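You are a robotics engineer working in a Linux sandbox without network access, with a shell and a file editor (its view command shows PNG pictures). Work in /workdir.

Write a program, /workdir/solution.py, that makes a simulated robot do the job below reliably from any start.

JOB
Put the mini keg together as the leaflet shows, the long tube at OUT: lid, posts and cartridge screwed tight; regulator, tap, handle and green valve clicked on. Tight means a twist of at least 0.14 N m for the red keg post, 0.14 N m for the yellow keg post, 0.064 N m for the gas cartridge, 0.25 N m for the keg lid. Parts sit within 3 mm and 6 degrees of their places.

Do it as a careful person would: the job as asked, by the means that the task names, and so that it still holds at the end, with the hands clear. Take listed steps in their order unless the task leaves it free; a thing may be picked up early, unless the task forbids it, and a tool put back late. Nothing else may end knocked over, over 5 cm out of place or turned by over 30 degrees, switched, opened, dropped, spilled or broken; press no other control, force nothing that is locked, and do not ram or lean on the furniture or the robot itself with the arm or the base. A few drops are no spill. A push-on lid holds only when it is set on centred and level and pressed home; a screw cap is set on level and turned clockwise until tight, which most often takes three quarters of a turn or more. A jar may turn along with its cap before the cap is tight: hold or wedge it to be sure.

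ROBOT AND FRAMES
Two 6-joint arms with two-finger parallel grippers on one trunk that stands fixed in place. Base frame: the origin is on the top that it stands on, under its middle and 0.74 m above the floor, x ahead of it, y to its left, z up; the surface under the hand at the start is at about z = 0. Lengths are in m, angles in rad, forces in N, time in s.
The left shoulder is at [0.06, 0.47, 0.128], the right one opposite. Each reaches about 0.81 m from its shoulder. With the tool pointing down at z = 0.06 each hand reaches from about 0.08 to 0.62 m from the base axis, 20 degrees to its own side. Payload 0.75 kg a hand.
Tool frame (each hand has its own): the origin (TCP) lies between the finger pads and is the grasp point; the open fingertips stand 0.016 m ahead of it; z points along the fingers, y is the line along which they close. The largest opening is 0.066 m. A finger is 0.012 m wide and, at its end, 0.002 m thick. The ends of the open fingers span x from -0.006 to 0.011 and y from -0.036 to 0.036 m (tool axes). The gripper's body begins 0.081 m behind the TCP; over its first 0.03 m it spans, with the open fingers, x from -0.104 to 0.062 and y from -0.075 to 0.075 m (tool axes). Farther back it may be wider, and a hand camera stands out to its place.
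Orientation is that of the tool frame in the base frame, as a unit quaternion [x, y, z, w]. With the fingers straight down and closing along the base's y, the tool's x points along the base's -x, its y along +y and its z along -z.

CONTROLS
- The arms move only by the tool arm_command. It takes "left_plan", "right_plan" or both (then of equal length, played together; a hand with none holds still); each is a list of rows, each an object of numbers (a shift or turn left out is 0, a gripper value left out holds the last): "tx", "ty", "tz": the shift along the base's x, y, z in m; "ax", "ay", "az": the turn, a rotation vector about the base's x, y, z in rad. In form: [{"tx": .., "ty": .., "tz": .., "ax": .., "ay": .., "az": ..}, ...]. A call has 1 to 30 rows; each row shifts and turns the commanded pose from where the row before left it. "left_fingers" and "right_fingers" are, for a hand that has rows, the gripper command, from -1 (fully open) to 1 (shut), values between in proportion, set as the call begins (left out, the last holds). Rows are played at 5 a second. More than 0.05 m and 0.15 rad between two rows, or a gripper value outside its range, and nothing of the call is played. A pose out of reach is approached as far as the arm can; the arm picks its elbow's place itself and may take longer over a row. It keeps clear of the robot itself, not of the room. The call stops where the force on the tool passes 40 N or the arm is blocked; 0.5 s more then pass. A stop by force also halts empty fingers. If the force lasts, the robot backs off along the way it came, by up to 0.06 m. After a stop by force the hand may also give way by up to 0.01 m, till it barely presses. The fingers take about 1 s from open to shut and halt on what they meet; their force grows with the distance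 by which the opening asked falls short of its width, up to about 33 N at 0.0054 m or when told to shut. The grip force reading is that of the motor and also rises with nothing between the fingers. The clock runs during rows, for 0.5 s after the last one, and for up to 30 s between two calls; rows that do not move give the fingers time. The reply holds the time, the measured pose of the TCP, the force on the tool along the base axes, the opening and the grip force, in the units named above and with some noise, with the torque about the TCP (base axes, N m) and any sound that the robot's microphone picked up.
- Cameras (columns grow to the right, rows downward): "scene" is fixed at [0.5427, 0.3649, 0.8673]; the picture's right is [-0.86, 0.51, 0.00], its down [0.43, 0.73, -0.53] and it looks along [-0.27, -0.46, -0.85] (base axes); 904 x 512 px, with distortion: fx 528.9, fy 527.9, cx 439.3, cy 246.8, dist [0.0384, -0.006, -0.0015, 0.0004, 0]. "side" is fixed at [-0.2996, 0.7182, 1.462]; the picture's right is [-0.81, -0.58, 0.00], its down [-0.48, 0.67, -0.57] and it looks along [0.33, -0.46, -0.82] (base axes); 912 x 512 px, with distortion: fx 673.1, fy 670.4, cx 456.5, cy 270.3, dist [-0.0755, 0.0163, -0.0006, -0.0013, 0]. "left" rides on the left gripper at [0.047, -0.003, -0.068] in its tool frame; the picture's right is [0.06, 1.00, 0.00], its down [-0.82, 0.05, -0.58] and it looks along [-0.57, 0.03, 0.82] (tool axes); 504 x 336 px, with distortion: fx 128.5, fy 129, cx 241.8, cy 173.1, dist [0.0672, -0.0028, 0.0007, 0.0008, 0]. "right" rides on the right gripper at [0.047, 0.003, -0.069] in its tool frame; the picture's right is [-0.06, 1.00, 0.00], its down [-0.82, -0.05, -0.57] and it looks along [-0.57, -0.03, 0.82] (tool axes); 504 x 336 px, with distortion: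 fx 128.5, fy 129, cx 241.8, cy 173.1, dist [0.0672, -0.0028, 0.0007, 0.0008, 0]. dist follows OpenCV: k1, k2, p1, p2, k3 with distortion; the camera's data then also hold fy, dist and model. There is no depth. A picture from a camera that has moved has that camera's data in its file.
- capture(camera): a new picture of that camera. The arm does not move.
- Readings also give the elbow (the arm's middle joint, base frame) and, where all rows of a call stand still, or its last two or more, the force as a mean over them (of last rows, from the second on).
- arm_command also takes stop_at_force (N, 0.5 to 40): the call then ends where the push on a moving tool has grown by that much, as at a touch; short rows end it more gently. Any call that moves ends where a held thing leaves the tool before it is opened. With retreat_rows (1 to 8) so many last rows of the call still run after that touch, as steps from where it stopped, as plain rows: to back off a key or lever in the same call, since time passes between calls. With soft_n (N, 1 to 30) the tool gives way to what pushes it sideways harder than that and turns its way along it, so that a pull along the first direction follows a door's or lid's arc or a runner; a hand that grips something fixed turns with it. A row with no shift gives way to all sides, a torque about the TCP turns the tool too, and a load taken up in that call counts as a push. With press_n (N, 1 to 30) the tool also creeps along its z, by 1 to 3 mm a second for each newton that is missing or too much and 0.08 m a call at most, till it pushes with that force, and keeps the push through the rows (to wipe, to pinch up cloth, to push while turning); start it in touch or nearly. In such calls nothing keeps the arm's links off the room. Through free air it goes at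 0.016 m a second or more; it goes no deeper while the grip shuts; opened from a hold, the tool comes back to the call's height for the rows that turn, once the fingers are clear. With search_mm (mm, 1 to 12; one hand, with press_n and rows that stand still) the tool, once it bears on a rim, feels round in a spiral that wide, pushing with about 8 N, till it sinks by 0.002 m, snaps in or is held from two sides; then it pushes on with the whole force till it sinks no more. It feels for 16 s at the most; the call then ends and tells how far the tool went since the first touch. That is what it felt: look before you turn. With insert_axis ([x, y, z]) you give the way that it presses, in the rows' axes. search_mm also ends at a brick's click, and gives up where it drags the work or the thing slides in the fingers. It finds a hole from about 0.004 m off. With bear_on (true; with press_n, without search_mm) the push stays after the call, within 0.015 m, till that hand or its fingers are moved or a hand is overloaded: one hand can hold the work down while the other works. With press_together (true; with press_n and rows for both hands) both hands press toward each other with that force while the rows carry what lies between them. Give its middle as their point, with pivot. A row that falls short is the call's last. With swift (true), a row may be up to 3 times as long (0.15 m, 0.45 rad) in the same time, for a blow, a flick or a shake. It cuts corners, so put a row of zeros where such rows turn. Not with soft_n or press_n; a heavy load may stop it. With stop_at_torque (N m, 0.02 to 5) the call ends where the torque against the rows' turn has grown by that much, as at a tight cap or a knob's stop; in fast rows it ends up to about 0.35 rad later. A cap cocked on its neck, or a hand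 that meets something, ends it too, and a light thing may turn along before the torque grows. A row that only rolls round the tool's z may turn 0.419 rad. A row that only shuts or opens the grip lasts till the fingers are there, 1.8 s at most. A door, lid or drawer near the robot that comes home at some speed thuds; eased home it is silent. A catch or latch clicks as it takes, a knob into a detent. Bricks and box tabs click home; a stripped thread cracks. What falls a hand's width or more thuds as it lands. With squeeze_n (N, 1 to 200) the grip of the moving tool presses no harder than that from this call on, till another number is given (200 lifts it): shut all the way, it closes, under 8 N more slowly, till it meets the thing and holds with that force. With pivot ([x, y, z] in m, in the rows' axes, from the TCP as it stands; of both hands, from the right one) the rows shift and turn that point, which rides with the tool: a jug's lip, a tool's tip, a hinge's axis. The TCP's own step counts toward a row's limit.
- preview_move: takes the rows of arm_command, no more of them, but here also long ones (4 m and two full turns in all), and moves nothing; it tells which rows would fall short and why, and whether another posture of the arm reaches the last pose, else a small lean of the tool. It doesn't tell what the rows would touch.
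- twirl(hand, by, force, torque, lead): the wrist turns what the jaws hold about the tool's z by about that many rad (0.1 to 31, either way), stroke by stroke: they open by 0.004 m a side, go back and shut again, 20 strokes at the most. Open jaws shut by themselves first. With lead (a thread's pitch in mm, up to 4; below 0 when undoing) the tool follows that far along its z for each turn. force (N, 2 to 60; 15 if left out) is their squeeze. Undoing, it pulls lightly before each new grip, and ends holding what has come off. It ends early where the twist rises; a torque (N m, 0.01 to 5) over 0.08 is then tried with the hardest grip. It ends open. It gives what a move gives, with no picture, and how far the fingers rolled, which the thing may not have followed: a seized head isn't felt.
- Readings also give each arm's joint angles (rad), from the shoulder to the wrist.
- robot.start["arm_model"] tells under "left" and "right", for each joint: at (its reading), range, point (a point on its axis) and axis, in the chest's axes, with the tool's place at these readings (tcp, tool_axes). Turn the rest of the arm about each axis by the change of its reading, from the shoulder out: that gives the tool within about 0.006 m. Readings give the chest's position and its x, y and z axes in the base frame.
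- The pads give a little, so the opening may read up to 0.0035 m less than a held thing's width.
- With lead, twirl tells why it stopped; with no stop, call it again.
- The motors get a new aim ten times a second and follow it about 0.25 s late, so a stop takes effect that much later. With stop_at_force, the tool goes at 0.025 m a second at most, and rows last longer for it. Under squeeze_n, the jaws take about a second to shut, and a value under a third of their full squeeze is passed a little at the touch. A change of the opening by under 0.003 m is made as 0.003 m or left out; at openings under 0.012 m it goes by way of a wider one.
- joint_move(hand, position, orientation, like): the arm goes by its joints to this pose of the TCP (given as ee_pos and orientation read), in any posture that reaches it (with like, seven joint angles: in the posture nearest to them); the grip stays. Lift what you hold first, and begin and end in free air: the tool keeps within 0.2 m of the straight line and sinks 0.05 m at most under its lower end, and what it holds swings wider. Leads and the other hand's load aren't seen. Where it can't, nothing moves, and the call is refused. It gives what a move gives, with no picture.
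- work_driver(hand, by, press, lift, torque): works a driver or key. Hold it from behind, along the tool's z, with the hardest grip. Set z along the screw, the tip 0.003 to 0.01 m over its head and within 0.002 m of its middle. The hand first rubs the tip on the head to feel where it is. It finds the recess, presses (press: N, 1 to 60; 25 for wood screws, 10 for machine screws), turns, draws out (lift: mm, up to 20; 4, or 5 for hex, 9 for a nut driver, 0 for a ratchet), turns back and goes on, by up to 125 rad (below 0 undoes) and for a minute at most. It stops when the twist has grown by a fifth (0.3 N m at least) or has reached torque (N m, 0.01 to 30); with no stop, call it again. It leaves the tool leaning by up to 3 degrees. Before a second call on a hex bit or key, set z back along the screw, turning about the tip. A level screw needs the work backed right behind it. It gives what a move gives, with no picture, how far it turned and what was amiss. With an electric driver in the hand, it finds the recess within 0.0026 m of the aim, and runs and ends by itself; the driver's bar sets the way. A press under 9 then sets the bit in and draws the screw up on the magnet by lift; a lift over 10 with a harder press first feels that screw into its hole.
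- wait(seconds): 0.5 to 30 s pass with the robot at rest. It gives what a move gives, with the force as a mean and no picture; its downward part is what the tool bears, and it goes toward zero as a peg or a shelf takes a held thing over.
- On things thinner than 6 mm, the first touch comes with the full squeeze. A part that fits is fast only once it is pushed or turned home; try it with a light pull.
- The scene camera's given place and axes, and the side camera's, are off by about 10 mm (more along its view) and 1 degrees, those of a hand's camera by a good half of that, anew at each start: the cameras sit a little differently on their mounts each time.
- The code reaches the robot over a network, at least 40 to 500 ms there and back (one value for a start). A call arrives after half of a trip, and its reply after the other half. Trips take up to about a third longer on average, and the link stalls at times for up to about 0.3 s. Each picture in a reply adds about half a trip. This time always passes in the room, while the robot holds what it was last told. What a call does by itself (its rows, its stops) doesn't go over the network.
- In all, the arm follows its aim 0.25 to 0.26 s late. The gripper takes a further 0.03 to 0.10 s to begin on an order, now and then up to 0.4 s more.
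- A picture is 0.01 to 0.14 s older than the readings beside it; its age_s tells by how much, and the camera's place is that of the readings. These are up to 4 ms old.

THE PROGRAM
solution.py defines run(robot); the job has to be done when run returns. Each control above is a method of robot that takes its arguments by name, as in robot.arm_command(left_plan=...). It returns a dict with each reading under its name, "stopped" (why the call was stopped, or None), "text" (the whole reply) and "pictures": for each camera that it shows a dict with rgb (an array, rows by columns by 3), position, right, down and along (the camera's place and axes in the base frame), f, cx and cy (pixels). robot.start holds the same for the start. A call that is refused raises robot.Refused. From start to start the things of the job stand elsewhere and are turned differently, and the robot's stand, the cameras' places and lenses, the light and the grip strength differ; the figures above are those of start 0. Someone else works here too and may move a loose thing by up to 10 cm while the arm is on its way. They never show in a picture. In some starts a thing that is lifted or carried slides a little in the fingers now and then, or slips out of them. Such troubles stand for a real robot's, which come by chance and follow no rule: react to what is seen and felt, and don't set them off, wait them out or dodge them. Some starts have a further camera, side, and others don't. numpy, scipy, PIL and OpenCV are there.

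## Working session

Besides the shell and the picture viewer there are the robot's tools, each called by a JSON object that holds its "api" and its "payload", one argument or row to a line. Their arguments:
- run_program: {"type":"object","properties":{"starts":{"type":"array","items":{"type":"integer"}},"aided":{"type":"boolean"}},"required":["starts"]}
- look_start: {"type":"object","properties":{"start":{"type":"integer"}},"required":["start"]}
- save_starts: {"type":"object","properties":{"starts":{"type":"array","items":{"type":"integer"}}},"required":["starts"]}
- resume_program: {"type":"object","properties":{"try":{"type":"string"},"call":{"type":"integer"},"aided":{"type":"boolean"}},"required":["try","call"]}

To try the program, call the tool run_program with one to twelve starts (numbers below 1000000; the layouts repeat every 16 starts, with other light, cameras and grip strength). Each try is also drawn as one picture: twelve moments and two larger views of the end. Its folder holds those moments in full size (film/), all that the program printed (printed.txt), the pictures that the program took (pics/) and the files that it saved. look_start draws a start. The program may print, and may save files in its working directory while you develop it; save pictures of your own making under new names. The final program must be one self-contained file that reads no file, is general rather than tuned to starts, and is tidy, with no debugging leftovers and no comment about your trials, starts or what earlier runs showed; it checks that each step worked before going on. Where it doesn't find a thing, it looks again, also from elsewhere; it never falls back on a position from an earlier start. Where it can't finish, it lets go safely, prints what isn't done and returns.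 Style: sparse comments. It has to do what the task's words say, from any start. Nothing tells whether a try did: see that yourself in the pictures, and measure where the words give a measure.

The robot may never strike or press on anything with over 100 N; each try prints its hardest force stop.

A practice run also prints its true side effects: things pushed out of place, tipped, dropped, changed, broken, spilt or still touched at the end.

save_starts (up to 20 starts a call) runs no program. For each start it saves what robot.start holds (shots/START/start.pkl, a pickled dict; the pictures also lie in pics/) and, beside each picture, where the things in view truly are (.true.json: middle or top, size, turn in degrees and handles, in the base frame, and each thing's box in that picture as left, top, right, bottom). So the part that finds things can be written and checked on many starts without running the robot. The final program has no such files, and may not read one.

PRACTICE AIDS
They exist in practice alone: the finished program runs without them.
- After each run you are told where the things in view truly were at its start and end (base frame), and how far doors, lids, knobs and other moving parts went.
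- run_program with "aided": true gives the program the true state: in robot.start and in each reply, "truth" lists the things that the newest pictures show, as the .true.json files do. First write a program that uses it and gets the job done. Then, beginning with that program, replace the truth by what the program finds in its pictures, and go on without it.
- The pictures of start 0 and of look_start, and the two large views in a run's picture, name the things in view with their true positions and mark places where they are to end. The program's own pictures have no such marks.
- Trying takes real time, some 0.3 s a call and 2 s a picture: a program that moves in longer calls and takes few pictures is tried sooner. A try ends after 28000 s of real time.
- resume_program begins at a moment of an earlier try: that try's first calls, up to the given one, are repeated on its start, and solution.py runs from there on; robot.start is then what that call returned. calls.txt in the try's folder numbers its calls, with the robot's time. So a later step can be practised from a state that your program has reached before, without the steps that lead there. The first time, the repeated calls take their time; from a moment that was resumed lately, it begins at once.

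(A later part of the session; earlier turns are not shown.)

```bash
cd /workdir && cat src/20_hand.py src/30_kinds.py src/40_arm.py
```

```text
# ---------------------------------------------------------------- the robot's shape

UPPER_ARM, FOREARM, HAND = np.array([0.05955, 0., 0.3]), 0.3, 0.1997
TOOL = np.array([[0., 0., 1.], [0., 1., 0.], [-1., 0., 0.]])
JOINT_LOW = np.array([-1.2, -1.3, 0.42, -2.9, 0.28, -2.93])
JOINT_HIGH = np.array([1.2, 1.1, 2.75, 2.9, 2.05, 2.93])
WIDE = 0.066
TIP = np.array([3., 0., 16.]) * MM

# One finger in tool axes (mm), y counted from its own tip: edges in sight, then cross-sections
# (z, least and most x, least and most y).
FINGER_EDGES = [((-1.28, 0.21, 16.), (7.23, 0.22, 16.), 5),
                ((8.24, 1.46, 16.34), (18.85, 25., -37.54), 14),
                ((-26.39, 6.92, -52.23), (-1.53, 0.2, 16.01), 16),
                ((18.35, 7.22, -52.42), (10.09, 6.05, -43.53), 4),
                ((-19.58, 8.04, -72.), (-19.17, 7.86, -60.), 4)]
FINGER_CUTS = np.array([(16, -3, 9.3, 0.2, 2), (10, -4, 9.3, 0.8, 4.6), (-37.5, -21, 19, 5.4, 25), (-43, -23, 24.5, 6, 27),
                        (-52, -27, 24.5, 7, 28), (-58, -24, 22, 7.5, 28), (-81, -20, 18.5, 8, 28)])
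# Balls (x, y, z, radius in mm) that cover the rail, the motor and both camera housings.
BODY_BALLS = np.array(
    [(0, y, -95, 18) for y in range(-60, 61, 20)] + [(0, 0, z, 36) for z in (-125, -160, -195)]
    + [(50, 0, -76, 15), (46, 0, -94, 13), (28, 0, -104, 14), (-45, 0, -135, 20)]
    + [(x, y, z, 18) for x, z in ((-74, -102), (-92, -104), (-92, -128)) for y in (-10, 10)]) * MM


def finger_corners(heights):
    z = np.array(heights, float)
    x0, x1, y0, y1 = (np.interp(-z, -FINGER_CUTS[:, 0], c) for c in FINGER_CUTS.T[1:])
    return np.vstack([np.stack([x, y, z], 1) for x in (x0, (x0 + x1) / 2, x1) for y in (y0, y1)]) * MM


def both_fingers(points, opening):
    one = points + [0, opening / 2, 0]
    return np.vstack([one, one * [1, -1, 1]])


def hand_balls(opening):
    points = both_fingers(finger_corners((16, 10, 2, -8, -20, -37, -52, -70)), opening)
    return np.vstack([np.c_[points, np.zeros(len(points))], BODY_BALLS])


def hand_hulls(opening):
    """What the hand hides from another camera."""
    fingers = [half for heights in ((16, 10, -37.5), (-37.5, -43, -52, -81))
               for half in np.split(both_fingers(finger_corners(heights), opening), 2)]
    boxes = [((-16, 16), (-76, 76), (-110, -80)), ((-36, 62), (-30, 30), (-200, -81)), ((36, 64), (-15, 15), (-90, -62))]
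    return [Hull(points, 1 * MM) for points in fingers + [grid(*box) * MM for box in boxes]]


def finger_edges(opening):
    P = np.vstack([np.linspace(a, b, n + 2)[1:-1] for a, b, n in FINGER_EDGES]) * MM
    t = np.vstack([np.tile(unit(np.subtract(b, a)), (n, 1)) for a, b, n in FINGER_EDGES])
    return both_fingers(P, opening), np.vstack([t, t * [-1, 1, -1]])


def mask_fingers(picture, tool, opening):
    picture.free[:] = 1
    for heights in (np.linspace(16, -52, 18), np.linspace(-37, -72, 12)):
        for points in np.split(both_fingers(finger_corners(heights), opening), 2):
            uv = picture.project(carry(tool, points)).round().astype(np.int32)
            cv2.fillConvexPoly(picture.free, cv2.convexHull(uv), 0)
    picture.free = cv2.erode(picture.free, np.ones((5, 5), np.uint8))


def find_mount(picture, mount, opening):
    """Where the camera truly sits on the hand, from where it sees the fingers."""
    P, t = finger_edges(opening)

    def edges(picture, T):
        keep = picture.shows(picture.project(carry(T, P)))
        return carry(T, P[keep]), t[keep] @ T[:3, :3].T

    picture.pose = mount
    steps = grid(span(12, 2), span(12, 2), span(20, 2)) * MM @ mount[:3, :3].T
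    fits = [Fit([picture], edges, T, TIP, np.repeat([5 * MM, 0.015], 3), (6, 4, 3, 2, 1.5), sign=-1)
            for T in likeliest([picture], edges, np.eye(4), frame(p=steps), sign=-1)]
    best = max(fits, key=lambda fit: fit.score)
    return inverse(best.pose) @ mount, best.score


def chain(q):
    """Tool frame, elbow and wrist, seen from the shoulder."""
    upper = turn(Z, q[..., 0]) @ turn(Y, q[..., 1])
    fore = upper @ turn(Y, q[..., 2] - np.pi / 2)
    hand = fore @ turn(X, q[..., 3]) @ turn(Y, q[..., 4]) @ turn(X, q[..., 5])
    elbow = upper @ UPPER_ARM
    wrist = elbow + fore[..., 0] * FOREARM
    return frame(hand @ TOOL, wrist + hand[..., 0] * HAND), elbow, wrist


def unchain(T):
    """Joint angles for tool frames seen from the shoulder; nan where out of reach."""
    w = T[..., :3, 3] - T[..., :3, 2] * HAND
    upper, bend, d = norm(UPPER_ARM), np.arctan2(UPPER_ARM[0], UPPER_ARM[2]), norm(w)
    with np.errstate(invalid='ignore'):
        lift = np.arccos((upper ** 2 + d * d - FOREARM ** 2) / (2 * upper * d))
        fold = np.arccos((upper ** 2 + FOREARM ** 2 - d * d) / (2 * upper * FOREARM))
    waist = np.arctan2(w[..., 1], w[..., 0])
    shoulder = np.arctan2(norm(w[..., :2]), w[..., 2]) - lift - bend
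    elbow = np.pi - fold + bend
    fore = turn(Z, waist) @ turn(Y, shoulder + elbow - np.pi / 2)
    M = np.swapaxes(fore, -1, -2) @ T[..., :3, :3] @ TOOL.T
    return np.stack([waist, shoulder, elbow, np.arctan2(M[..., 1, 0], -M[..., 2, 0]),
                     np.arccos(np.clip(M[..., 0, 0], -1, 1)),
                     np.arctan2(M[..., 0, 1], M[..., 0, 2])], -1)


def jacobian(q, point=np.zeros(3)):
    """How a point of the tool shifts, and how the tool turns, with each joint."""
    T, *moved = chain(q + np.vstack([np.zeros(6), 1e-5 * np.eye(6)]))[0]
    return np.array([difference(T, M, carry(T, point)) for M in moved]).T / 1e-5


def weight_moments(q):
    """The arm's own weight as a moment on the shoulder and on the elbow (N m)."""
    T, elbow, wrist = chain(q)
    out = turn(Z, q[..., 0])[..., 0]
    e, w, z = ((v * out).sum(-1) for v in (elbow, wrist, T[..., :3, 2]))
    on_elbow = 14.4 * (w - e) + 0.67 * z
    return np.stack([on_elbow + 25.2 * e, on_elbow], -1)


def tool_frame(point, heading, tilt=0.):
    """The tool at a point with its camera's side facing heading; tilt leans the hand that way."""
    return frame(turn(Z, heading) @ turn(Y, tilt) @ np.diag([1., -1., -1.]), point)
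# ---------------------------------------------------------------- the things of the job

class Solid:
    """A box, or a cylinder along its z, that the arms keep clear of."""

    def __init__(self, place, half, round=False, bore=-1.):
        self.place, self.half, self.round, self.bore = place, np.array(half), round, bore

    def distance(self, points, T=np.eye(4)):
        P = np.abs(carry(inverse(T @ self.place), points))
        a, b, c = (P[..., k] - self.half[k] for k in range(3))
        if self.round:
            radius = np.hypot(P[..., 0], P[..., 1])
            a, b = radius - self.half[0], self.bore - radius
        outside = np.sqrt(sum(np.maximum(d, 0) ** 2 for d in (a, b, c)))
        return outside + np.minimum(np.maximum(np.maximum(a, b), c), 0)


def drum(radius, z0, z1, place=np.eye(4)):
    half = np.array([radius, radius, (z1 - z0) / 2]) * MM
    return Solid(place @ shift(z=(z0 + z1) / 2 * MM), half, round=True)


def box(low, high, place=np.eye(4)):
    low, high = np.array(low) * MM, np.array(high) * MM
    return Solid(place @ frame(p=(low + high) / 2), (high - low) / 2)


def rod(start, end, radius, colour, soft=()):
    length = norm(np.subtract(end, start))
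    return Lathe([(0, 0), (radius, 0), (radius, length), (0, length)], colour,
                 frame(bend(UP, np.subtract(end, start)), np.array(start) * MM), soft)


def filling(body):
    """Cylinders that fill the outside of a turned body."""
    return [drum(max(a[0], b[0]), a[1], b[1], body.place)
            for a, b in zip(body.v / MM, body.v[1:] / MM) if b[1] > a[1]]


class Kind:
    """The shape of a thing: bodies give its edges, solids its bulk."""

    def __init__(self, name, bodies, solids, middle=(0, 0, 0), rests=(np.eye(4),)):
        self.name, self.bodies, self.solids, self.rests = name, bodies, solids, rests
        self.middle, self.holes, self.holds = np.array(middle) * MM, np.zeros((0, 3)), ()


class Part(Kind):
    """A part, upright on z = 0 as it is to sit.

    lies: (tilt, roll in degrees, likelihood) of the ways it rests;
    grips: (height, width, the hand's shift along its y), in mm."""

    def __init__(self, name, bodies, lies, grips, squeeze=200.):
        self.squeeze, self.odds = squeeze, [odds for _, _, odds in lies]
        self.skin = np.vstack([body.corners() for body in bodies])
        self.height, self.foot = self.skin[:, 2].max(), norm(self.skin[self.skin[:, 2] < MM]).max()
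        self.grips = np.array(grips) * MM
        turns = [turn(Y, tilt * DEG) @ turn(Z, roll * DEG) for tilt, roll, _ in lies]
        axis_middle = UP * self.height / 2
        rests = [frame(R, -(R @ axis_middle) * [1, 1, 0] - UP * (self.skin @ R[2]).min()) for R in turns]
        super().__init__(name, bodies, sum(map(filling, bodies), []), axis_middle / MM, rests)
        step = np.sqrt(self.height * np.ptp(self.skin[:, 0])) / 4.5
        self.coats = [(body.colour, *body.surface(step / (1 + (body.colour == 'steel'))))
                      for body in bodies]
        self.round = all(np.array_equal(body.place, np.eye(4)) for body in bodies)
        self.stands = self.height < 4 * self.foot


class Thing:
    taken_from = None

    def __init__(self, kind, pose):
        self.kind, self.pose = kind, pose

    @property
    def middle(self):
        return carry(self.pose, self.kind.middle)

    def distance(self, points):
        return np.min([s.distance(points, self.pose) for s in self.kind.solids], axis=0)


def obstacle(name, *solids):
    return Thing(Kind(name, [], solids), np.eye(4))


def tube(name, length):
    profile = [(0, 0), (3.8, 0), (3.8, length - 2), (7, length - 2), (7, length), (3, length), (3, length - 1)]
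    shaft, flange = Lathe(profile[:3], 'mirror', soft=(2,)), Lathe(profile[2:], 'steel', soft=(0, 4))
    return Part(name, [shaft, flange], [(0, 0, 1), (90 - 183 / length, 0, 0.8)], [(length - 1, 14, 0), (length - 17, 7.6, 0)])


def post(name, colour):
    profile = [(0, 13), (8.2, 13), (8.2, 0), (12.9, 0), (12.9, 14.2), (8.7, 14.2), (8.7, 32.8), (3, 32.8),
               (3, 20)]
    return Part(name, [Lathe(profile, colour, soft=(1, 8))], [(90, 0, 1), (0, 0, 1), (180, 0, 0.8)],
                [(9, 25.8, 0), (25, 17.4, 0)])


def coupler(colour):
    return Lathe([(0, 17), (9.4, 17), (9.4, 0), (15, 0), (15, 17.5), (12.5, 17.5), (12.5, 31), (0, 31)],
                 colour, soft=(1,))


def block(name, x, y, z, holes, floor, holds):
    rims = [Lines(ring(r, 8, z) + [along, 0, 0]) for along, r in holes]
    kind = Kind(name, [Block(x, y, z), *rims], [box((-x / 2, -y / 2, 0), (x / 2, y / 2, z))], (0, 0, z))
    kind.holes, kind.holds = np.array([(along, 0, floor) for along, _ in holes]) * MM, holds
    return kind


DECK, PORT_X, PORT_TOP, NECK_TOP, LID_TOP = 114., 58., 124., 126., 132.
LABEL = np.array([47.5, -34., DECK])
PORT = [(7, DECK), (7, PORT_TOP), (4.7, PORT_TOP), (4.7, 90)]
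KEG = Kind('keg', [
    Lathe([(0, 0), (87.6, 0), (87.6, 12), (86, 12), (86, 109.6), (82.2, DECK), (18.2, DECK),
           (18.2, NECK_TOP), (16.2, NECK_TOP), (16.2, 60)], soft=(2, 3, 9)),
    *(Lathe(PORT, place=shift(side * PORT_X * MM), soft=(3,)) for side in (-1, 1)),
    *(rectangle(*LABEL * [side, 1, 1], 12.2, 7) for side in (-1, 1))],
    [drum(88, 0, 14), drum(86, 0, DECK), drum(18, 0, NECK_TOP),
     *(drum(7, 0, PORT_TOP, shift(side * PORT_X * MM)) for side in (-1, 1))], (0, 0, DECK))
KEG_BULK = Lathe([(0, 0), (90, 0), (90, DECK), (0, DECK)])

LEAN = frame(turn(Y, 30 * DEG))
LEAFLET = Kind('leaflet', [Lines(carry(LEAN, np.array(
    [(0, -210, 310), (0, -210, 0), (0, 210, 0), (0, 210, 310)])), closed=False)],
    [box((0, -212, 0), (120, 212, 315), LEAN)])

# Another job's battery, leads, jar and leaflet, from between the plugs of its blue lead.
OTHER_KIT = Kind('other kit', [], [
    box((-260, -110, 0), (-194, 8, 39)), box((-240, -132, 0), (-214, 30, 9)), box((-183, -170, 0), (29, 30, 9)),
    box((-260, 45, 0), (300, 300, 140)), box((10, 25, 0), (300, 300, 300))])

GASKET = Part('gasket', [Lathe([(20.2, 0), (27, 0), (27, 6), (20.2, 6), (20.2, 0)], 'orange', soft=(4,))],
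              [(0, 0, 1)], [(4.5, 7.6, 23.2), (4.5, 7.6, -23.2)], 15.)
GASKET.solids[0].bore = 20.2 * MM
LID = Part('lid', [Lathe([(19.5, 0), (26.8, 0), (26.8, 14)], 'mirror', soft=(2,)),
                   Lathe([(26.8, 14), (5, 14), (5, 8)], 'steel', soft=(2,))],
           [(0, 0, 1)], [(9, 53.6, 0)])
VALVE = Part('green valve', [Lathe([(0, 0), (4.6, 0), (4.6, 6), (8.7, 6), (8.7, 20.8), (7.5, 22), (0, 22)],
                                   'green', soft=(4, 5))], [(90, 0, 1), (0, 0, 0.8), (180, 0, 0.8)], [(16, 17.4, 0)])
SHORT_TUBE, LONG_TUBE = tube('short tube', 36), tube('long tube', 106)
POPPET = Part('poppet', [Lathe([(0, 0), (2.7, 0), (2.7, 6), (5, 6), (5, 17)], 'mirror', soft=(2, 4)),
                         Lathe([(5, 17), (5, 19), (3, 22), (3, 25), (0, 25)], 'steel', soft=(0, 2))],
              [(0, 0, 1), (90, 0, 0.8)], [(15, 10, 0)])
RED_POST, YELLOW_POST = post('red post', 'red'), post('yellow post', 'yellow')
REGULATOR = Part('regulator', [
    coupler('steel'), Lathe([(9.6, 31), (9.6, 40), (4.8, 40), (4.8, 32), (0, 32)], 'steel', soft=(3,)),
    rod((0, -12, 34), (0, -22, 34), 13.2, 'black')], [(98.5, -7, 1), (98.5, 187, 1), (0, 0, 0.9)], [(11, 30, 0), (26, 25, 0), (27, 34.5, -4.75), (27, 34.5, 4.75)])
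TAP = Part('tap', [
    coupler('black'), rod((0, 0, 31), (0, 0, 41), 2.8, 'steel', (1,)),
    rod((0, -12, 24), (0, -35.5, 24), 2.7, 'steel', (1, 2)), rod((0, -35.5, 24), (0, -47, 11.5), 2.7, 'steel', (1,))],
    [(98, 14, 1), (98, 166, 1), (0, 0, 0.9)], [(11, 30, 0), (26, 25, 0)])
HANDLE = Part('handle', [Lathe([(0, 9), (4, 9), (4, 0), (9.6, 0), (9.6, 10), (12, 44), (9, 50), (0, 50)],
                               'brown', soft=(1,))], [(87, 0, 1), (0, 0, 0.9)], [(40, 23.6, 0)])
CARTRIDGE = Part('cartridge', [Lathe([(0, 0), (4, 0), (4, 8), (8.9, 18.3), (8.9, 56), (4.8, 64), (0, 64)],
                                     'gold', soft=(2, 3, 4))], [(90, 0, 1)], [(36, 17.8, 0), (50, 17.8, 0)])
BLOCKS = [block('tube block', 150, 60, 22, [(-54, 4.5), (-18, 4.5), (18, 3.2), (54, 3.2)], 4,
                (SHORT_TUBE, LONG_TUBE)),
          block('cartridge block', 50, 50, 30, [(0, 9.5)], 4, (CARTRIDGE,)),
          block('valve block', 44, 44, 16, [(0, 5)], 10, (VALVE,))]
TUBE_BLOCK, CARTRIDGE_BLOCK, VALVE_BLOCK = BLOCKS
PARTS = [GASKET, LID, VALVE, SHORT_TUBE, LONG_TUBE, POPPET, POPPET, RED_POST, YELLOW_POST, REGULATOR, TAP,
         HANDLE, CARTRIDGE]
# ---------------------------------------------------------------- moving

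SAG = np.array([0., -2.2, -2., 0., 0., 0.]) * 1e-3
FRICTION = np.array([2., 1.3, 1.4, 2., 2., 2.]) * 1e-3
STIFFNESS = np.array([100., 250., 240., 75., 130., 40.])
FINE_SHARE = np.array([2., 1.5, 2.5, 12., 12., 12.]) * 1e-3
FINE_GAIN = np.array([1., 2., 1.2, 0.9, 0.9, 0.9])
ROW_SHIFT, ROW_TURN = 0.048, 0.145
JOINT_COST = np.array([2.5, 2.5, 2., 1., 1.2, 0.8])
< truncated lines 301-345 >
...erty
    def aim_angles(self):
        return unchain(frame(p=-self.shoulder) @ self.aim)

    @property
    def opening(self):
        return float(self.read('opening'))

    @property
    def pose(self):
        return self.tool(self.q)

    def nominal(self, q):
        return frame(p=self.shoulder) @ chain(q)[0]

    # errors: joint offsets (6), give under the arm's weight (2), base shift (3), camera mount (6)

    def bent(self, q, errors):
        give = np.zeros(np.shape(q))
        give[..., 1:3] = weight_moments(q) * errors[6:8]
        return errors[:6] + give

    def tool(self, q, errors=None):
        errors = self.errors if errors is None else errors
        return frame(p=self.shoulder + errors[8:11]) @ chain(q + self.bent(q, errors))[0]

    def mount(self, errors=None):
        return nudged(self.seen_mount, (self.errors if errors is None else errors)[11:], TIP)

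    def solve(self, T):
        true = unchain(frame(p=-self.shoulder - self.errors[8:11]) @ T)
        return true - self.bent(true - self.errors[:6], self.errors)

    def reaches(self, q, spare=0.):
        return usable(q - self.facing * np.eye(6)[0], spare)

    def look(self):
        data = self.world.call('capture', camera=self.side)['pictures'][self.side]
        picture = Picture(data)
        picture.arm, picture.q, picture.opening = self, self.q, self.opening
        self.place_camera(picture)
        mask_fingers(picture, picture.tool, picture.opening)
        other = self.world.other(self)
        picture.hands = [(hand_hulls(other.opening), other.pose)]
        picture.loads = [(arm.load.kind.bodies, arm.pose @ arm.grip) for arm in self.world.arms if arm.load]
        return picture

    def place_camera(self, picture):
        picture.tool = self.tool(picture.q)
        picture.pose = picture.tool @ self.mount()

    def lead(self, q, sense):
        """How far the motors' aim has to run ahead of joints that move this way."""
        loads = np.r_[1, weight_moments(q), 1, 1, 1]
        trim = (self.trim[0] * (1 - sense) + self.trim[1] * (1 + sense)) / 2
        return (SAG + FRICTION * sense) * loads + np.eye(6)[1] * 2e-3 * sense + trim

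    def send(self, aims, opening=None, **options):
        """Plays tool frames as rows. Returns whether they ended at a stop that was asked for."""
        rows = []
        for T in aims:
            step = difference(self.aim, T, self.aim[:3, 3])
            count = int(max(norm(step[:3]) / ROW_SHIFT, norm(step[3:]) / ROW_TURN)) + 1
            rows += [dict(zip(('tx', 'ty', 'tz', 'ax', 'ay', 'az'), (step / count).tolist()))] * count
            self.aim = T
        if opening is not None:
            options[f'{self.side}_fingers'] = float(np.clip(1 - 2 * opening / WIDE, -1, 1))
        for first in range(0, len(rows), 30):
            stopped = self.world.call('arm_command', **{f'{self.side}_plan': rows[first:first + 30]},
                                      **options)['stopped']
            if stopped:
                self.aim, self.aim_known = self.nominal(self.q), False
                if not any(words in stopped for words in ('torque grew', 'it sank', 'as was asked')):
                    raise Trouble(stopped)
                return True
        return False

    def follow(self, path, rest=1, learn=0., force=0., play=2e-3, **options):
        """Goes through joint angles, a row each, bearing down with a force.

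        learn is the share of the final miss that later moves allow for."""
        behind, aims = self.q, []
        for q in path:
            behind = np.clip(behind, q - play, q + play)
            give = -force * jacobian(q, TIP)[2] / STIFFNESS if force else 0
            sense = np.clip((q - behind + give) / play, -1, 1)
            aims.append(q + give + self.lead(q, sense))
        stopped = self.send(self.nominal(np.array(aims + aims[-1:] * rest)), **options)
        short = np.clip(path[-1] - self.q, -0.012, 0.012)
        self.trim += learn * short * np.array([(sense < -0.9) + 0.5 * (sense > 0.9),
                                               (sense > 0.9) + 0.5 * (sense < -0.9)])
        return stopped

    def line(self, start, goal, step=0.01, step_turn=0.08):
        """Tool frames along the straight way, without its start."""
        way = difference(start, goal, start[:3, 3])
        count = int(max(norm(way[:3]) / step, norm(way[3:]) / step_turn)) + 1
        return np.array([nudged(start, way * (k + 1) / count, start[:3, 3]) for k in range(count)])

    def slide(self, goal, step=0.008, **options):
        path = self.solve(self.line(self.pose, goal, step))
        if not self.reaches(path, -0.1).all():
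            raise Trouble('out of reach')
        return self.follow(np.vstack([path[:-1], (path[-2:].mean(0) + path[-1]) / 2, path[-1]]), **options)

    def within_reach(self, T):
        """The frame T, if need be with the hand tipped toward the shoulder about the fingertips."""
        tip = carry(T, TIP)
        axis = unit(np.cross(tip - self.shoulder, UP))
        tipped = [nudged(T, np.r_[0, 0, 0, axis * angle * DEG], tip) for angle in (0, 2, -2, 5, -5, 10, -10, 20)]
        return next((T for T in tipped if self.reaches(self.solve(T), -0.05)), T)

    def withdraw(self, distance):
        self.slide(self.within_reach(self.pose @ shift(z=-distance)), rest=2)

    def fix_aim(self):
        """Makes the pose that the robot holds known again. The hand has to be in free air."""
        q = self.q
        T = self.nominal(q + self.lead(q, 0))
        v = rotvec(T[:3, :3])
        quaternion = np.r_[unit(v) * np.sin(norm(v) / 2), np.cos(norm(v) / 2)]
        try:
            self.world.call('joint_move', hand=self.side, position=T[:3, 3].tolist(),
                            orientation=quaternion.tolist(), like=self.read('joint angles').tolist())
        except Trouble:
            return
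        self.aim, self.aim_known = T, True

    def travel(self, goal, rest=1, opening=None):
        """Goes to joint angles on a way that clears everything known, slowly where it is close."""
        if not self.aim_known and self.room(self.q) > 0.025:
            self.fix_aim()
        stops, path = self.route(self.q, goal, max(opening or 0, self.opening)), []
        for a, b in zip(stops, stops[1:]):
            q = np.linspace(a, b, int(effort(a, b) / 0.1) + 3)
            T = self.tool(q)
            steps = np.array([difference(A, B, A[:3, 3]) for A, B in zip(T, T[1:])])
            pace = np.clip(self.room(q[1:]) + 0.002, 0.01, 0.03 if self.load else 0.044)
            rows = np.r_[0, np.cumsum(np.maximum((norm(steps[:, :3]) + 0.06 * norm(steps[:, 3:])) / pace,
                                                 norm(steps[:, 3:]) / 0.135))]
            times = np.r_[np.linspace(0, rows[-1], int(rows[-1]) + 2)[1:-1], max(rows[-1] - 0.2, 0), rows[-1]]
            path += list(a + (b - a) * np.interp(times, rows, np.linspace(0, 1, len(q)))[:, None])
        self.trim *= 0.5
        self.follow(path, rest, opening=opening)
        if rest and np.abs(self.q - goal).max() > 0.018:
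            self.aim_known = False

    def route(self, start, goal, opening):
        """The shortest clear way over raised and random stops, checked lazily."""
        ends, dice = np.array([start, goal]), self.world.dice
        at_ends = self.room(ends, opening) - 2.5 * MM
        T = self.tool(ends)
        backed = [shift(z=up) @ T @ shift(z=-back) for up in (0, 0.03, 0.08, 0.15) for back in (0, 0.05)]
        nodes = self.solve(np.vstack(backed[1:]))
        for margin, count in ((0.025, 0), (0.025, 40), (0.02, 150), (0.012, 150), (0.005, 300)):

            def spare(q):
                need = np.minimum((at_ends + 1.6 * margin * effort(q[:, None], ends)).min(1), margin)
                return self.room(q, opening) - need

            def clear(a, b):
                return spare(np.linspace(a, b, int(effort(a, b) / 0.05) + 3)).min() >= 0

            if not count and clear(start, goal):
                return ends
            mixed = start + (goal - start) * np.clip(dice.uniform(-0.5, 1.5, (count, 1)), 0, 1)
            noise = (dice.normal(size=(count, 6)) - np.eye(6)[1]) * dice.uniform(0.03, 0.45, (count, 1))
            tried = np.vstack([nodes, mixed + noise])
            tried = tried[self.reaches(tried)]
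            stops = shortest_way(np.vstack([ends, tried[spare(tried) > 0]]), clear) if len(tried) else None
            if stops is not None:
                return stops
        raise Trouble('no clear way')

    def balls(self, q, opening=None):
        """Centres and radii of balls that cover the hand, the load and the links."""
        hand = hand_balls(self.opening if opening is None else opening)
        _, elbow, wrist = chain(q + self.bent(q, self.errors))
        links = [wrist + (elbow - wrist) * k / 6 for k in range(1, 7)] + [elbow * 0.8, elbow * 0.6]
        centres = [carry(self.tool(q), hand[:, :3]), np.stack(links, -2) + self.shoulder]
        return np.concatenate(centres, -2), np.r_[hand[:, 3], np.full(len(links), 0.04)]

    def room(self, q, opening=None, ignore=()):
        """The least distance from the arm, and from what it holds, to anything else."""
        centres, radii = self.balls(q, opening)
        if self.load:
            skin = carry(self.tool(q) @ self.grip, self.load.kind.skin)
            centres, radii = np.concatenate([centres, skin], -2), np.r_[radii, np.zeros(skin.shape[-2])]
        return self.world.room(centres, radii, self, (self.load, *ignore))

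    def settle(self, goal, point, within=0.5 * MM, height=1 * MM, tries=5):
        """Brings a point of the tool to where goal puts it, mostly with the light wrist joints."""
        weight = 2.5 / np.array([within, within, height, 0.02, 0.02, 0.04])
        for left in range(tries, -1, -1):
            miss = difference(self.pose, goal, carry(self.pose, point))
            if not left or norm(miss[:2]) < within and (np.abs(miss * weight) < 2.5).all():
                return miss
            J = jacobian(self.q, point) * weight[:, None]
            step = np.linalg.solve(J.T @ J + np.diag(1 / FINE_SHARE ** 2), J.T @ (weight * miss))
            self.send([self.nominal(self.aim_angles + step * FINE_GAIN)] * 2)

    def dip(self, point, height, force=None):
        """Takes a point of the tool to a height by the shoulder alone, which keeps it over its spot.

        With a force it pushes no harder than that; else the way has to be free."""
        for _ in range(8):
            q, aim = self.q, self.aim_angles
            lever = -jacobian(q, point)[2, 1]
            way = (carry(self.pose, point)[2] - height) / lever
            sense = np.sign(way)
            edge = q[1] + self.lead(q, sense)[1]
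            most = max(force * lever / STIFFNESS[1], 0.01) if force else np.inf
            if abs(way) * lever < 0.8 * MM or force and (way < 0 or aim[1] - edge > 0.85 * most):
                break
            share = min(way + sense * max(sense * (aim[1] - edge), 0), most)
            self.send(self.nominal(aim + np.eye(6)[1] * (edge + share * np.c_[[0.5, 1, 1]] - aim[1])))
            if not force and sense * (self.q[1] - q[1]) > 0.002:
                self.trim[int(sense > 0), 1] += 0.8 * (self.aim_angles - self.q - self.lead(q, sense))[1]
        return carry(self.pose, point)[2]

    def set_fingers(self, opening, squeeze=200.):
        self.send([self.aim], opening, squeeze_n=squeeze)

    def press(self, q, point, force):
        """Has a point of the tool, which is held up at q, press down with a force."""
        give = -force * jacobian(q, point)[2] / STIFFNESS
        self.send([self.nominal(q + give + self.lead(q, np.clip(give / 0.002, -1, 1)))] * 3)

    def feel_in(self, force):
        """Feels round for a hole and presses into it. Where none is found, a stop ends the push."""
        if not self.send([self.aim] * 3, press_n=force, search_mm=3, insert_axis=[0, 0, -1]):
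            self.send([shift(z=-0.01) @ self.aim], stop_at_force=2)

    def relax(self):
        self.follow([self.q])


def shortest_way(nodes, clear):
    """From nodes[0] to nodes[1] over links that pass clear()."""
    cost = effort(nodes[:, None], nodes) + 0.5
    checked = set()
    for _ in range(150):
        total, came = cost[0].copy(), np.zeros(len(nodes), int)
        for _ in range(4):
            via = total[:, None] + cost
            better = via.min(0) < total
            came, total = np.where(better, via.argmin(0), came), np.minimum(total, via.min(0))
        if not np.isfinite(total[1]):
            return None
        way = [1]
        while way[0]:
            way.insert(0, came[way[0]])
        for a, b in zip(way, way[1:]):
            if (a, b) not in checked and not clear(nodes[a], nodes[b]):
                cost[a, b] = cost[b, a] = np.inf
                break
            checked.add((a, b))
        else:
            return nodes[way]
    return None


class World:
    """The robot and everything that it knows of."""

    def __init__(self, robot):
        self.robot, self.reading = robot, robot.start
        self.dice, self.snaps = np.random.default_rng(0), 0
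        self.arms = [Arm(self, side) for side in ('right', 'left')]
        fixtures = [drum(50, 0, 60), drum(32, 0, 1000), box((690, -900, 0), (900, 900, 900)),
                    box((-300, -900, 0), (900, -640, 900))]
        for arm in self.arms:
            foot = frame(p=arm.shoulder * [1, 1, 0])
            fixtures += [drum(112, 0, 22, foot), drum(65, 0, 150, foot)]
        self.things = [obstacle('stand and walls', *fixtures)]

    def call(self, control, **arguments):
        try:
            reply = getattr(self.robot, control)(**arguments)
        except self.robot.Refused as refusal:
            raise Trouble(f'{control} was refused: {refusal}') from None
        if 'clock' in reply:
            self.reading = reply
        self.snaps += 'snap' in str(reply.get('heard'))
        if reply.get('heard'): note('HEARD', reply['heard'])
        return reply

    def other(self, arm):
        return self.arms[arm is self.arms[0]]

    def room(self, centres, radii, arm, ignore=()):
        least = np.minimum(centres[..., 2] - radii, 0.1)
        flat = centres.reshape(-1, 3)
        low, high = flat.min(0), flat.max(0)
        for thing in self.things:
            for solid in thing.kind.solids if thing not in ignore else ():
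                middle = carry(thing.pose, solid.place[:3, 3])
                if norm(middle - np.clip(middle, low, high)) < norm(solid.half) + 0.08:
                    least = np.minimum(least, solid.distance(centres, thing.pose) - radii)
        others, sizes = self.other(arm).balls(self.other(arm).q)
        for centre, size in zip(others[::4], sizes[::4]):
            if self.other(arm) not in ignore and norm(centre - np.clip(centre, low, high)) < 0.2:
                least = np.minimum(least, norm(centres - centre) - radii - size - 0.04)
        return least.min(-1)
```

```bash
cd /workdir && sed -n 8,58p src/40_arm.py; cat src/50_find.py src/55_parts.py
```

```text
ROW_SHIFT, ROW_TURN = 0.048, 0.145
JOINT_COST = np.array([2.5, 2.5, 2., 1., 1.2, 0.8])


def usable(q, spare=0.):
    with np.errstate(invalid='ignore'):
        inside = ((q > JOINT_LOW + spare) & (q < JOINT_HIGH - spare)).all(-1)
        return inside & (q[..., 4] < 1.94 + 0.11 * np.cos(q[..., 5]) - spare)


def effort(a, b):
    return norm((a - b) * JOINT_COST)


class Arm:
    def __init__(self, world, side):
        self.world, self.side = world, side
        start = world.reading
        model = start['arm_model'][side]
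        axes = np.array(model['axis'])
        self.signs = np.array([1, 1, 1, -1, 1, -1]) if axes[0, 2] < 0 else np.ones(6)
        self.signs[0] = np.sign(axes[0, 2])
        self.shoulder = np.round(np.add(model['point'][1], start['chest position']), 3)
        self.facing = -np.sign(self.shoulder[1]) * 0.7
        self.aim = self.nominal(self.angles(model['at']))
        self.told_mount = inverse(self.aim) @ Picture(start['pictures'][side]).pose
        self.seen_mount = self.told_mount
        self.errors = np.zeros(17)
        self.trim = np.zeros((2, 6))
        self.aim_known = False
        self.load = self.grip = self.plan = None

    def read(self, name):
        return np.array(self.world.reading[f'{self.side}_{name}'])

    def angles(self, reading):
        return np.delete(reading, 2) * self.signs

    @property
    def q(self):
        """The joint angles, sharpened by the finer reading of the tool's position."""
        q = self.angles(self.read('joint angles'))
        J = jacobian(q)[:3]
        miss = self.read('ee_pos') - self.nominal(q)[:3, 3]
        return q + J.T @ np.linalg.solve(J @ J.T + 0.02 * np.eye(3), miss)

    @property
    def aim_angles(self):
        return unchain(frame(p=-self.shoulder) @ self.aim)

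    @property
# ---------------------------------------------------------------- finding things

WORK_LOW, WORK_HIGH = np.array([0.04, -0.58]), np.array([0.63, 0.335])
GAZE = unit(np.array([-0.27, 0., 1.]))


def peaks(score, count, apart):
    """Indices of the highest places of a map that lie apart by so many cells."""
    score, found = score.copy(), []
    for _ in range(count):
        i, j = np.unravel_index(score.argmax(), score.shape)
        found.append((i, j))
        score[max(i - apart, 0):i + apart + 1, max(j - apart, 0):j + apart + 1] = -np.inf
    return found


def disc_mean(image, inner, outer):
    r = norm(grid(span(outer, 1), span(outer, 1))).reshape(2 * round(outer) + 1, -1)
    kernel = ((r >= inner) & (r <= outer)).astype(np.float32)
    return cv2.filter2D(image.astype(np.float32), -1, kernel / kernel.sum())


def edges_of(kind, blockers=()):
    return lambda picture, T: edge_points(picture, kind.bodies, T, blockers)


def rim_of_keg(picture, T, spacing):
    return edge_points(picture, KEG.bodies[:1], T, spacing=spacing)


def fit_keg(picture, T, reaches):
    return Fit([picture], edges_of(KEG), T, KEG.middle, np.repeat([0.01, 0.06], 3), reaches)


def spot_keg(picture):
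    """The keg in a picture whose camera may be some degrees off: by its deck, neck and labels."""
    xs, ys = np.arange(0.05, 0.65, 0.003), np.arange(-0.5, 0.35, 0.003)
    cells = np.c_[grid(xs, ys), np.full(len(xs) * len(ys), DECK * MM)].reshape(len(xs), -1, 3)
    uv = picture.project(cells)
    light, red, yellow = np.moveaxis(sample(picture.tint(), uv), -1, 0)
    grey = ramp(red + yellow, -0.2, -0.4) * ramp(light, -0.8, -0.3) * picture.shows(uv)
    hole = np.clip(disc_mean(light, 9, 14) - disc_mean(light, 0, 3.5), 0, 1.2)
    score = disc_mean(grey, 9, 24) - disc_mean(grey, 32, 38) + hole * picture.shows(uv) * 0.6
    yaws, scales = grid(np.arange(72) * 5 * DEG, np.arange(0.85, 1.2, 0.05)).T
    marks = np.vstack([(ring(4, 5) + LABEL * [side, 1, 0]) for side in (-1, 1)]
                      + [ring(1.5, 5) + [side * PORT_X, 0, 0] for side in (-1, 1)]) * MM
    fits = []
    for cell in peaks(score, 3, 12):
        spots = cells[cell] + carry(spin(yaws), marks) * scales[:, None, None]
        seen = sample(picture.tint(), picture.project(spots)).reshape(-1, 4, 5, 3).mean(2)
        match = (np.minimum(seen[:, 0, 1], 0.3) * 3 + np.minimum(seen[:, 1, 2] - seen[:, 1, 1], 0.3)
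                 - seen[:, 2:, 0].mean(1) * 0.5)
        k = match.argmax()
        for scale, yaw in grid(scales[k] * np.array([0.94, 1, 1.06]), yaws[k] + np.array([-3, 3]) * DEG):
            deck = picture.eye + (cells[cell] - picture.eye) / scale
            fits.append(fit_keg(picture, frame(turn(Z, yaw), deck - KEG.middle), (8, 6, 4, 3, 2)))
    best = max(fits, key=lambda fit: fit.score)
    return max([fit_keg(picture, best.pose, (reach, 3, 2, 1.5)) for reach in (3, 6, 9)],
               key=lambda fit: fit.score)


def calibrate(arms, sights, keg):
    """Fits the arms' errors and the keg's place to (picture, fit) pairs of the keg."""
    doubt = np.r_[0.012, 0.02, 0.02, 0.05, 0.04, 0.07, 0.002, 0.002, [1.5 * MM] * 3,
                  [0.25 * MM] * 3, [0.003] * 3]
    doubt = np.r_[0.1, 0.1, 1., np.tile(doubt, len(arms))]
    seen = np.array([inverse(picture.pose) @ fit.alone for picture, fit in sights])
    angles = np.array([picture.q for picture, _ in sights])
    owner = np.array([arms.index(picture.arm) for picture, _ in sights])
    slack = np.diag(np.repeat([0.3 * MM, 0.003], 3) ** 2)
    roots = np.array([np.linalg.cholesky(np.linalg.inv(np.linalg.inv(fit.H + np.eye(6)) + slack)).T
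                      for _, fit in sights])
    start = keg.pose

    def placed(x):
        return shift(x[0], x[1]) @ start @ spin(x[2])

    def misses(x):
        T, out = placed(x), np.zeros((len(sights), 6))
        for k, arm in enumerate(arms):
            errors, own = x[3 + 17 * k:20 + 17 * k], np.flatnonzero(owner == k)
            for i, S in zip(own, arm.tool(angles[own], errors) @ arm.mount(errors) @ seen[own]):
                out[i] = roots[i] @ difference(T, S, carry(T, KEG.middle))
        return out

    x = np.concatenate([np.zeros(3)] + [arm.errors for arm in arms])
    for _ in range(8):
        miss = misses(x)
        weight = np.repeat(1 / np.sqrt(1 + (miss ** 2).sum(1) / 25), 6)
        J = np.stack([(misses(x + 1e-4 * d) - miss).ravel() / 1e-4 for d in np.diag(doubt)], 1)
        x = x - doubt * np.linalg.solve(J.T @ (J * weight[:, None]) + np.eye(len(x)),
                                        J.T @ (weight * miss.ravel()) + x / doubt)
    for k, arm in enumerate(arms):
        arm.errors = x[3 + 17 * k:20 + 17 * k]
    keg.pose = placed(x)
    return norm(misses(x))


def viewpoints(arm, point, distances, tilts, room=0.03, headings=18):
    """Joint angles and camera places from which the hand's camera looks at a point."""
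    heading, tilt, distance = grid(np.arange(headings) * 2 * np.pi / headings, np.array(tilts) * DEG, distances).T
    T = tool_frame(np.zeros(3), heading, tilt)
    eyes = point - T[:, :3, :3] @ GAZE * distance[:, None]
    T[:, :3, 3] = eyes - T[:, :3, :3] @ arm.mount()[:3, 3]
    q = arm.solve(T)
    keep = arm.reaches(q, 0.05)
    q, eyes = q[keep], eyes[keep]
    keep = arm.room(q, ignore=[arm.world.other(arm)]) > room if len(q) else []
    return q[keep], eyes[keep]
# ---------------------------------------------------------------- telling the parts apart

CELL = 0.0025
VIEW_SLACK = (0.4 * MM, 0.003)


def likeness(colour, tint):
    """How well tints fit a material, from 0 to 1. A mirror shows the wood, but darker."""
    light, red, yellow = np.moveaxis(tint, -1, 0)
    warm, hue = red + yellow, red - 0.6 * yellow
    limits = {
        'steel': [(warm, -0.12, -0.35), (np.abs(hue), 0.25, 0.12), (light, -1.1, -0.6)],
        'wood': [(np.abs(warm), 0.4, 0.25), (np.abs(hue), 0.12, 0.06), (light, -0.2, 0)],
        'black': [(light, -0.3, -0.8), (warm, 0.05, -0.2)],
        'mirror': [(light, 0, -0.3), (np.abs(hue), 0.15, 0.08)],
        'green': [(hue, -0.15, -0.4), (red, -0.15, -0.35)],
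        'yellow': [(hue, -0.08, -0.25), (red, -0.45, -0.3)],
        'gold': [(hue, -0.03, -0.15), (red, -0.4, -0.25)],
        'blue': [(warm, -0.9, -1.3)],
        'red': [(hue, 0.25, 0.45)],
        'orange': [(red, 0.08, 0.22), (hue, 0.02, 0.08), (hue, 0.55, 0.4)],
        'brown': [(hue, 0.03, 0.08), (hue, 0.35, 0.25), (light, 0.1, -0.2)]}
    return np.prod([ramp(*limit) for limit in limits[colour]], axis=0)


def blockers_of(things):
    return [(thing.kind.bodies, thing.pose) for thing in things if thing.kind.bodies]


def best_views(pictures, point, blockers, count):
    """The nearest pictures that show a point and its surroundings."""
    around = point + ring(0.012, 5)
    showing = [p for p in pictures if p.shows(p.project(around)).sum() > 3]
    showing.sort(key=lambda p: norm(p.eye - point))
    return list(itertools.islice((p for p in showing if hidden(p.eye, around, blockers).sum() < 2), count))


class Ground:
    """A patch of a level surface, and the pictures' views of it past the keg."""

    def __init__(self, pictures, low, high, level=0., keg=None):
        self.xs, self.ys = (np.arange(a, b, CELL) for a, b in zip(low, high))
        self.pictures, self.level, self.masks = pictures, level, []
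        for picture in pictures:
            mask = picture.free.copy()
            if keg:
                uv = picture.project(carry(keg.pose, KEG.bodies[0].corners(24)))
                cv2.fillConvexPoly(mask, cv2.convexHull(uv.round().astype(np.int32)), 0)
            self.masks.append(cv2.erode(mask, np.ones((3, 3), np.uint8), borderValue=0))

    def chart(self, height, measure):
        """The mean over the pictures of a measure of tint, at a height above each cell."""
        cells = grid(self.xs, self.ys, [self.level + height]).reshape(len(self.xs), -1, 3)
        total = weights = 0.
        for picture, mask in zip(self.pictures, self.masks):
            uv = picture.project(cells.astype(np.float32))
            weight = sample(mask, uv, cv2.INTER_NEAREST) / (norm(cells - picture.eye) / 0.3) ** 3
            total, weights = total + weight * measure(sample(picture.tint(), uv)), weights + weight
        return total / (weights + 0.15)

    def covers(self, point):
        return self.xs[0] < point[0] < self.xs[-1] and self.ys[0] < point[1] < self.ys[-1]

    def places(self, score, count, apart):
        return [np.array([self.xs[i], self.ys[j], self.level])
                for i, j in peaks(score, count, int(apart / CELL)) if score[i, j] > 0.08]


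def colour_score(kind, poses, pictures, blockers):
    """For a stack of poses: how well the part's colours show on it, and not around it."""
    sums = np.zeros((4, len(poses)))
    for picture in pictures:
        for colour, points, normals in kind.coats:
            P, N = carry(poses, points), normals @ np.swapaxes(poses[:, :3, :3], 1, 2)
            facing = (unit(picture.eye - P) * N).sum(-1) / (4 if colour == 'mirror' else 1)
            seen = ~hidden(picture.eye, P[len(P) // 2], blockers + picture.hands) / norm(picture.eye - P)
            ray = unit(P - picture.eye)
            side = N - ray * (N * ray).sum(-1, keepdims=True)
            for k, (where, weight) in enumerate(((P, np.maximum(facing, 0)),
                                                 (P + unit(side) * 0.005, (norm(side) > 0.9) * (colour != 'mirror')))):
                uv = picture.project(where)
                weight = weight * seen * picture.shows(uv)
                sums[2 * k] += (weight * likeness(colour, sample(picture.tint(), uv))).sum(1)
                sums[2 * k + 1] += weight.sum(1)
    return sums[0] / (sums[1] + 1) - 0.6 * sums[2] / (sums[3] + 1)


def levelled(kind, T):
    """The pose T, tilted into the nearest of the ways in which the part rests."""
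    up, ups = T[2, :3], np.array([UP] + [rest[2, :3] for rest in kind.rests])
    if kind.round:
        ups[:, :2] = norm(ups[:, :2])[:, None] * unit(up[:2] + 1e-9)
    return T @ frame(bend(ups[(ups @ up).argmax()], up), kind.middle) @ frame(p=-kind.middle)


def fit_resting(kind, T, pictures, blockers, reaches=(3, 2, 1.5), start=None, tilt=0.004):
    doubt = np.array([0.006, 0.006, 0.003, tilt, tilt, 0.2])
    return Fit(pictures, edges_of(kind, blockers), T, kind.middle, doubt, reaches, slack=VIEW_SLACK, start=start)


def merit(kind, fit, pictures, blockers):
    return np.sqrt(max(colour_score(kind, fit.pose[None], pictures, blockers)[0], 0) * fit.score)


def refit(part, pictures, blockers):
    """Sets a part's pose from close pictures; it may be some millimetres off. Returns the merit."""
    kind, T = part.kind, levelled(part.kind, part.pose)
    moves = frame(p=grid(*[span(6, 1.2)] * 3) * MM)
    fits = [fit_resting(kind, T, pictures, blockers, (4, 3, 2, 1.5))]
    fits += [fit_resting(kind, T, pictures, blockers, (2, 1.5, 1.5), start)
             for start in likeliest(pictures, edges_of(kind, blockers), T, moves)]
    fits.append(fit_resting(kind, part.pose, pictures, blockers, (4, 3, 3, 2, 1.5), tilt=0.25))
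    merits = [merit(kind, fit, pictures, blockers) for fit in fits]
    merits[-1] -= 0.1
    part.pose = fits[np.argmax(merits)].pose
    return max(merits)


class Guess(Thing):
    """A part's likeliest pose near a place, for one way of resting."""

    def __init__(self, kind, rest, place, pictures, blockers, odds=1.):
        upright = kind.round and abs(rest[2, 2]) > 0.95
        reach = 0.004 if kind.round else 0.01
        x, y, yaw = grid(span(reach, reach / 2), span(reach, reach / 2),
                         [0] if upright else np.arange(24) * 15 * DEG).T
        poses = frame(p=place) @ shift(x, y) @ spin(yaw) @ rest
        views = best_views(pictures, place + UP * carry(rest, kind.skin)[:, 2].max(), blockers, 4)
        self.kind, self.pose, self.score = kind, poses[0], 0.
        if not views:
            return
        colours = colour_score(kind, poses, views[:3], blockers)
        starts = [colours.argmax(), (colours - (np.cos(yaw - yaw[colours.argmax()]) > 0)).argmax()]
        for k in starts[:1 if upright else 2] if colours.max() > 0.15 else ():
            fit = fit_resting(kind, poses[k], views, blockers, tilt=0.004 if upright else 0.03)
            score = merit(kind, fit, views, blockers) * (1 - 0.25 / len(views) ** 2) * odds
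            if score > self.score:
                self.pose, self.score = fit.pose, score


def guesses_for(kind, ground, known, count=4):
    blockers = blockers_of(known)
    colour, points, _ = max((c for c in kind.coats if c[0] != 'mirror'), key=lambda c: len(c[1]))
    holes = [hole for thing in known if kind in thing.kind.holds for hole in carry(thing.pose, thing.kind.holes)]
    found = [Guess(kind, np.eye(4), hole, ground.pictures, blockers) for hole in holes if ground.covers(hole)]
    charts, cells = {}, grid(ground.xs, ground.ys, [ground.level + 0.008]).reshape(len(ground.xs), -1, 3)
    free = np.min([thing.distance(cells) for thing in known], axis=0) > 0
    for rest, odds in zip(kind.rests, kind.odds):
        P = carry(rest, points)
        height = round(np.percentile(P[:, 2], 75) / 0.004) * 0.004
        if height not in charts:
            charts[height] = ground.chart(height, lambda tint: likeness(colour, tint))
        r = norm(P[:, :2] - P[:, :2].mean(0)) / CELL
        inner, outer = (r.min(), r.max()) if kind is GASKET else (0, np.percentile(r, 70))
        score = disc_mean(charts[height], inner, outer) - disc_mean(charts[height], r.max() + 1, r.max() + 4)
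        found += [Guess(kind, rest, place, ground.pictures, blockers, odds)
                  for place in ground.places(score * free, count + 2 * (colour == 'steel'), 0.015)]
    return found


def overlap(a, b):
    """Whether two things would lie in each other."""
    core = carry(a.pose, np.linspace(0.15, 0.85, 5)[:, None] * 2 * a.kind.middle)
    return a.kind is not GASKET and b.distance(core).min() < 2 * MM


def find_parts(kinds, ground, known, least=0.3):
    """The best fitting parts, as many of each kind as kinds holds, each in a place of its own."""
    wanted, found = list(kinds), []
    guesses = sum((guesses_for(kind, ground, known) for kind in dict.fromkeys(kinds)), [])
    for guess in sorted(guesses, key=lambda guess: -guess.score):
        others = found + [thing for thing in known if not len(thing.kind.holes)]
        if guess.score > least and guess.kind in wanted and not any(
                overlap(guess, other) or other in found and overlap(other, guess) for other in others):
            wanted.remove(guess.kind)
            found.append(guess)
    return found


def fit_flat(kind, T, pictures, blockers, reaches=(4, 3, 2)):
    doubt = np.array([0.01, 0.01, 0.002, 0.002, 0.002, 0.1])
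    return Fit(pictures, edges_of(kind, blockers), T, kind.middle, doubt, reaches, slack=VIEW_SLACK)


def find_block(kind, ground, known):
    """A wooden block, by its top, which is lighter than the table."""
    light = ground.chart(kind.middle[2], lambda tint: np.clip(tint[..., 0], -0.3, 0.4))
    wood = ground.chart(kind.middle[2], lambda tint: likeness('wood', tint))
    slopes, cells = np.clip(np.gradient(light), -0.05, 0.05), grid(span(36, 1), span(36, 1), [0]) * CELL
    yaws, scores = np.arange(0, 180, 3) * DEG, []
    for yaw in yaws:
        top = ramp((np.abs(cells @ turn(Z, yaw)) - kind.solids[0].half)[:, :2].max(1), CELL, -CELL).reshape(73, 73)
        edges = np.gradient(top)
        score = sum(cv2.filter2D(slope, -1, edge) for slope, edge in zip(slopes, edges)) / np.hypot(*edges).sum()
        scores.append(20 * score * cv2.filter2D(wood, -1, top / top.sum()))
    blockers, fits = blockers_of(known), []
    for i, j in peaks(np.max(scores, axis=0), 5, 8):
        T = shift(ground.xs[i], ground.ys[j]) @ spin(yaws[np.argmax([score[i, j] for score in scores])])
        views = best_views(ground.pictures, carry(T, kind.middle), blockers, 4)
        if views and all(thing.distance(T[:3, 3] + UP * 0.005) > 0.015 for thing in known):
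            for fit in (fit_flat(kind, T @ spin(yaw), views, blockers) for yaw in (0, np.pi)):
                fits.append((fit.score + max(score[i, j] for score in scores), fit.pose))
    score, pose = max(fits, key=lambda fit: fit[0], default=(0, None))
    note('block', kind.name, sorted([round(f[0], 2) for f in fits])[::-1])
    return [Thing(kind, pose)] if score > 0.6 else []


def find_other_kit(pictures):
    ground = Ground(pictures, (0.3, 0.2), (0.7, 0.6))
    blue = disc_mean(ground.chart(0.006, lambda tint: likeness('blue', tint)), 0, 3)
    pair = np.roll(blue, 8, 0) + np.roll(blue, -8, 0) - blue
    return [Thing(OTHER_KIT, frame(p=place)) for place in ground.places(pair - 0.15, 1, 0)]


def find_leaflet(pictures, keg):
    x, y, yaw = grid(np.arange(0.38, 0.64, 0.008), np.arange(-0.26, 0.1, 0.012), span(12, 4) * DEG).T
    poses = shift(x, y) @ spin(yaw)
    face = np.vstack([grid([0], span(200, 50), [12]), grid([0], [-198, 198], [60, 120])]) * MM
    beside = np.vstack([grid([-12], span(200, 50), [0]), grid([-5], [-235, 235], [0, 10])]) * MM
    score = 0.
    for picture in pictures:
        for points, sign in ((carry(LEAN, face), 1), (beside, -1)):
            uv = picture.project(carry(poses, points))
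            white = likeness('steel', sample(picture.tint(), uv))
            score = score + sign * ((white - 0.5) * picture.shows(uv)).sum(1)
    T = poses[score.argmax()]
    return fit_flat(LEAFLET, T, pictures, blockers_of([keg]), (8, 5, 3, 2))
```

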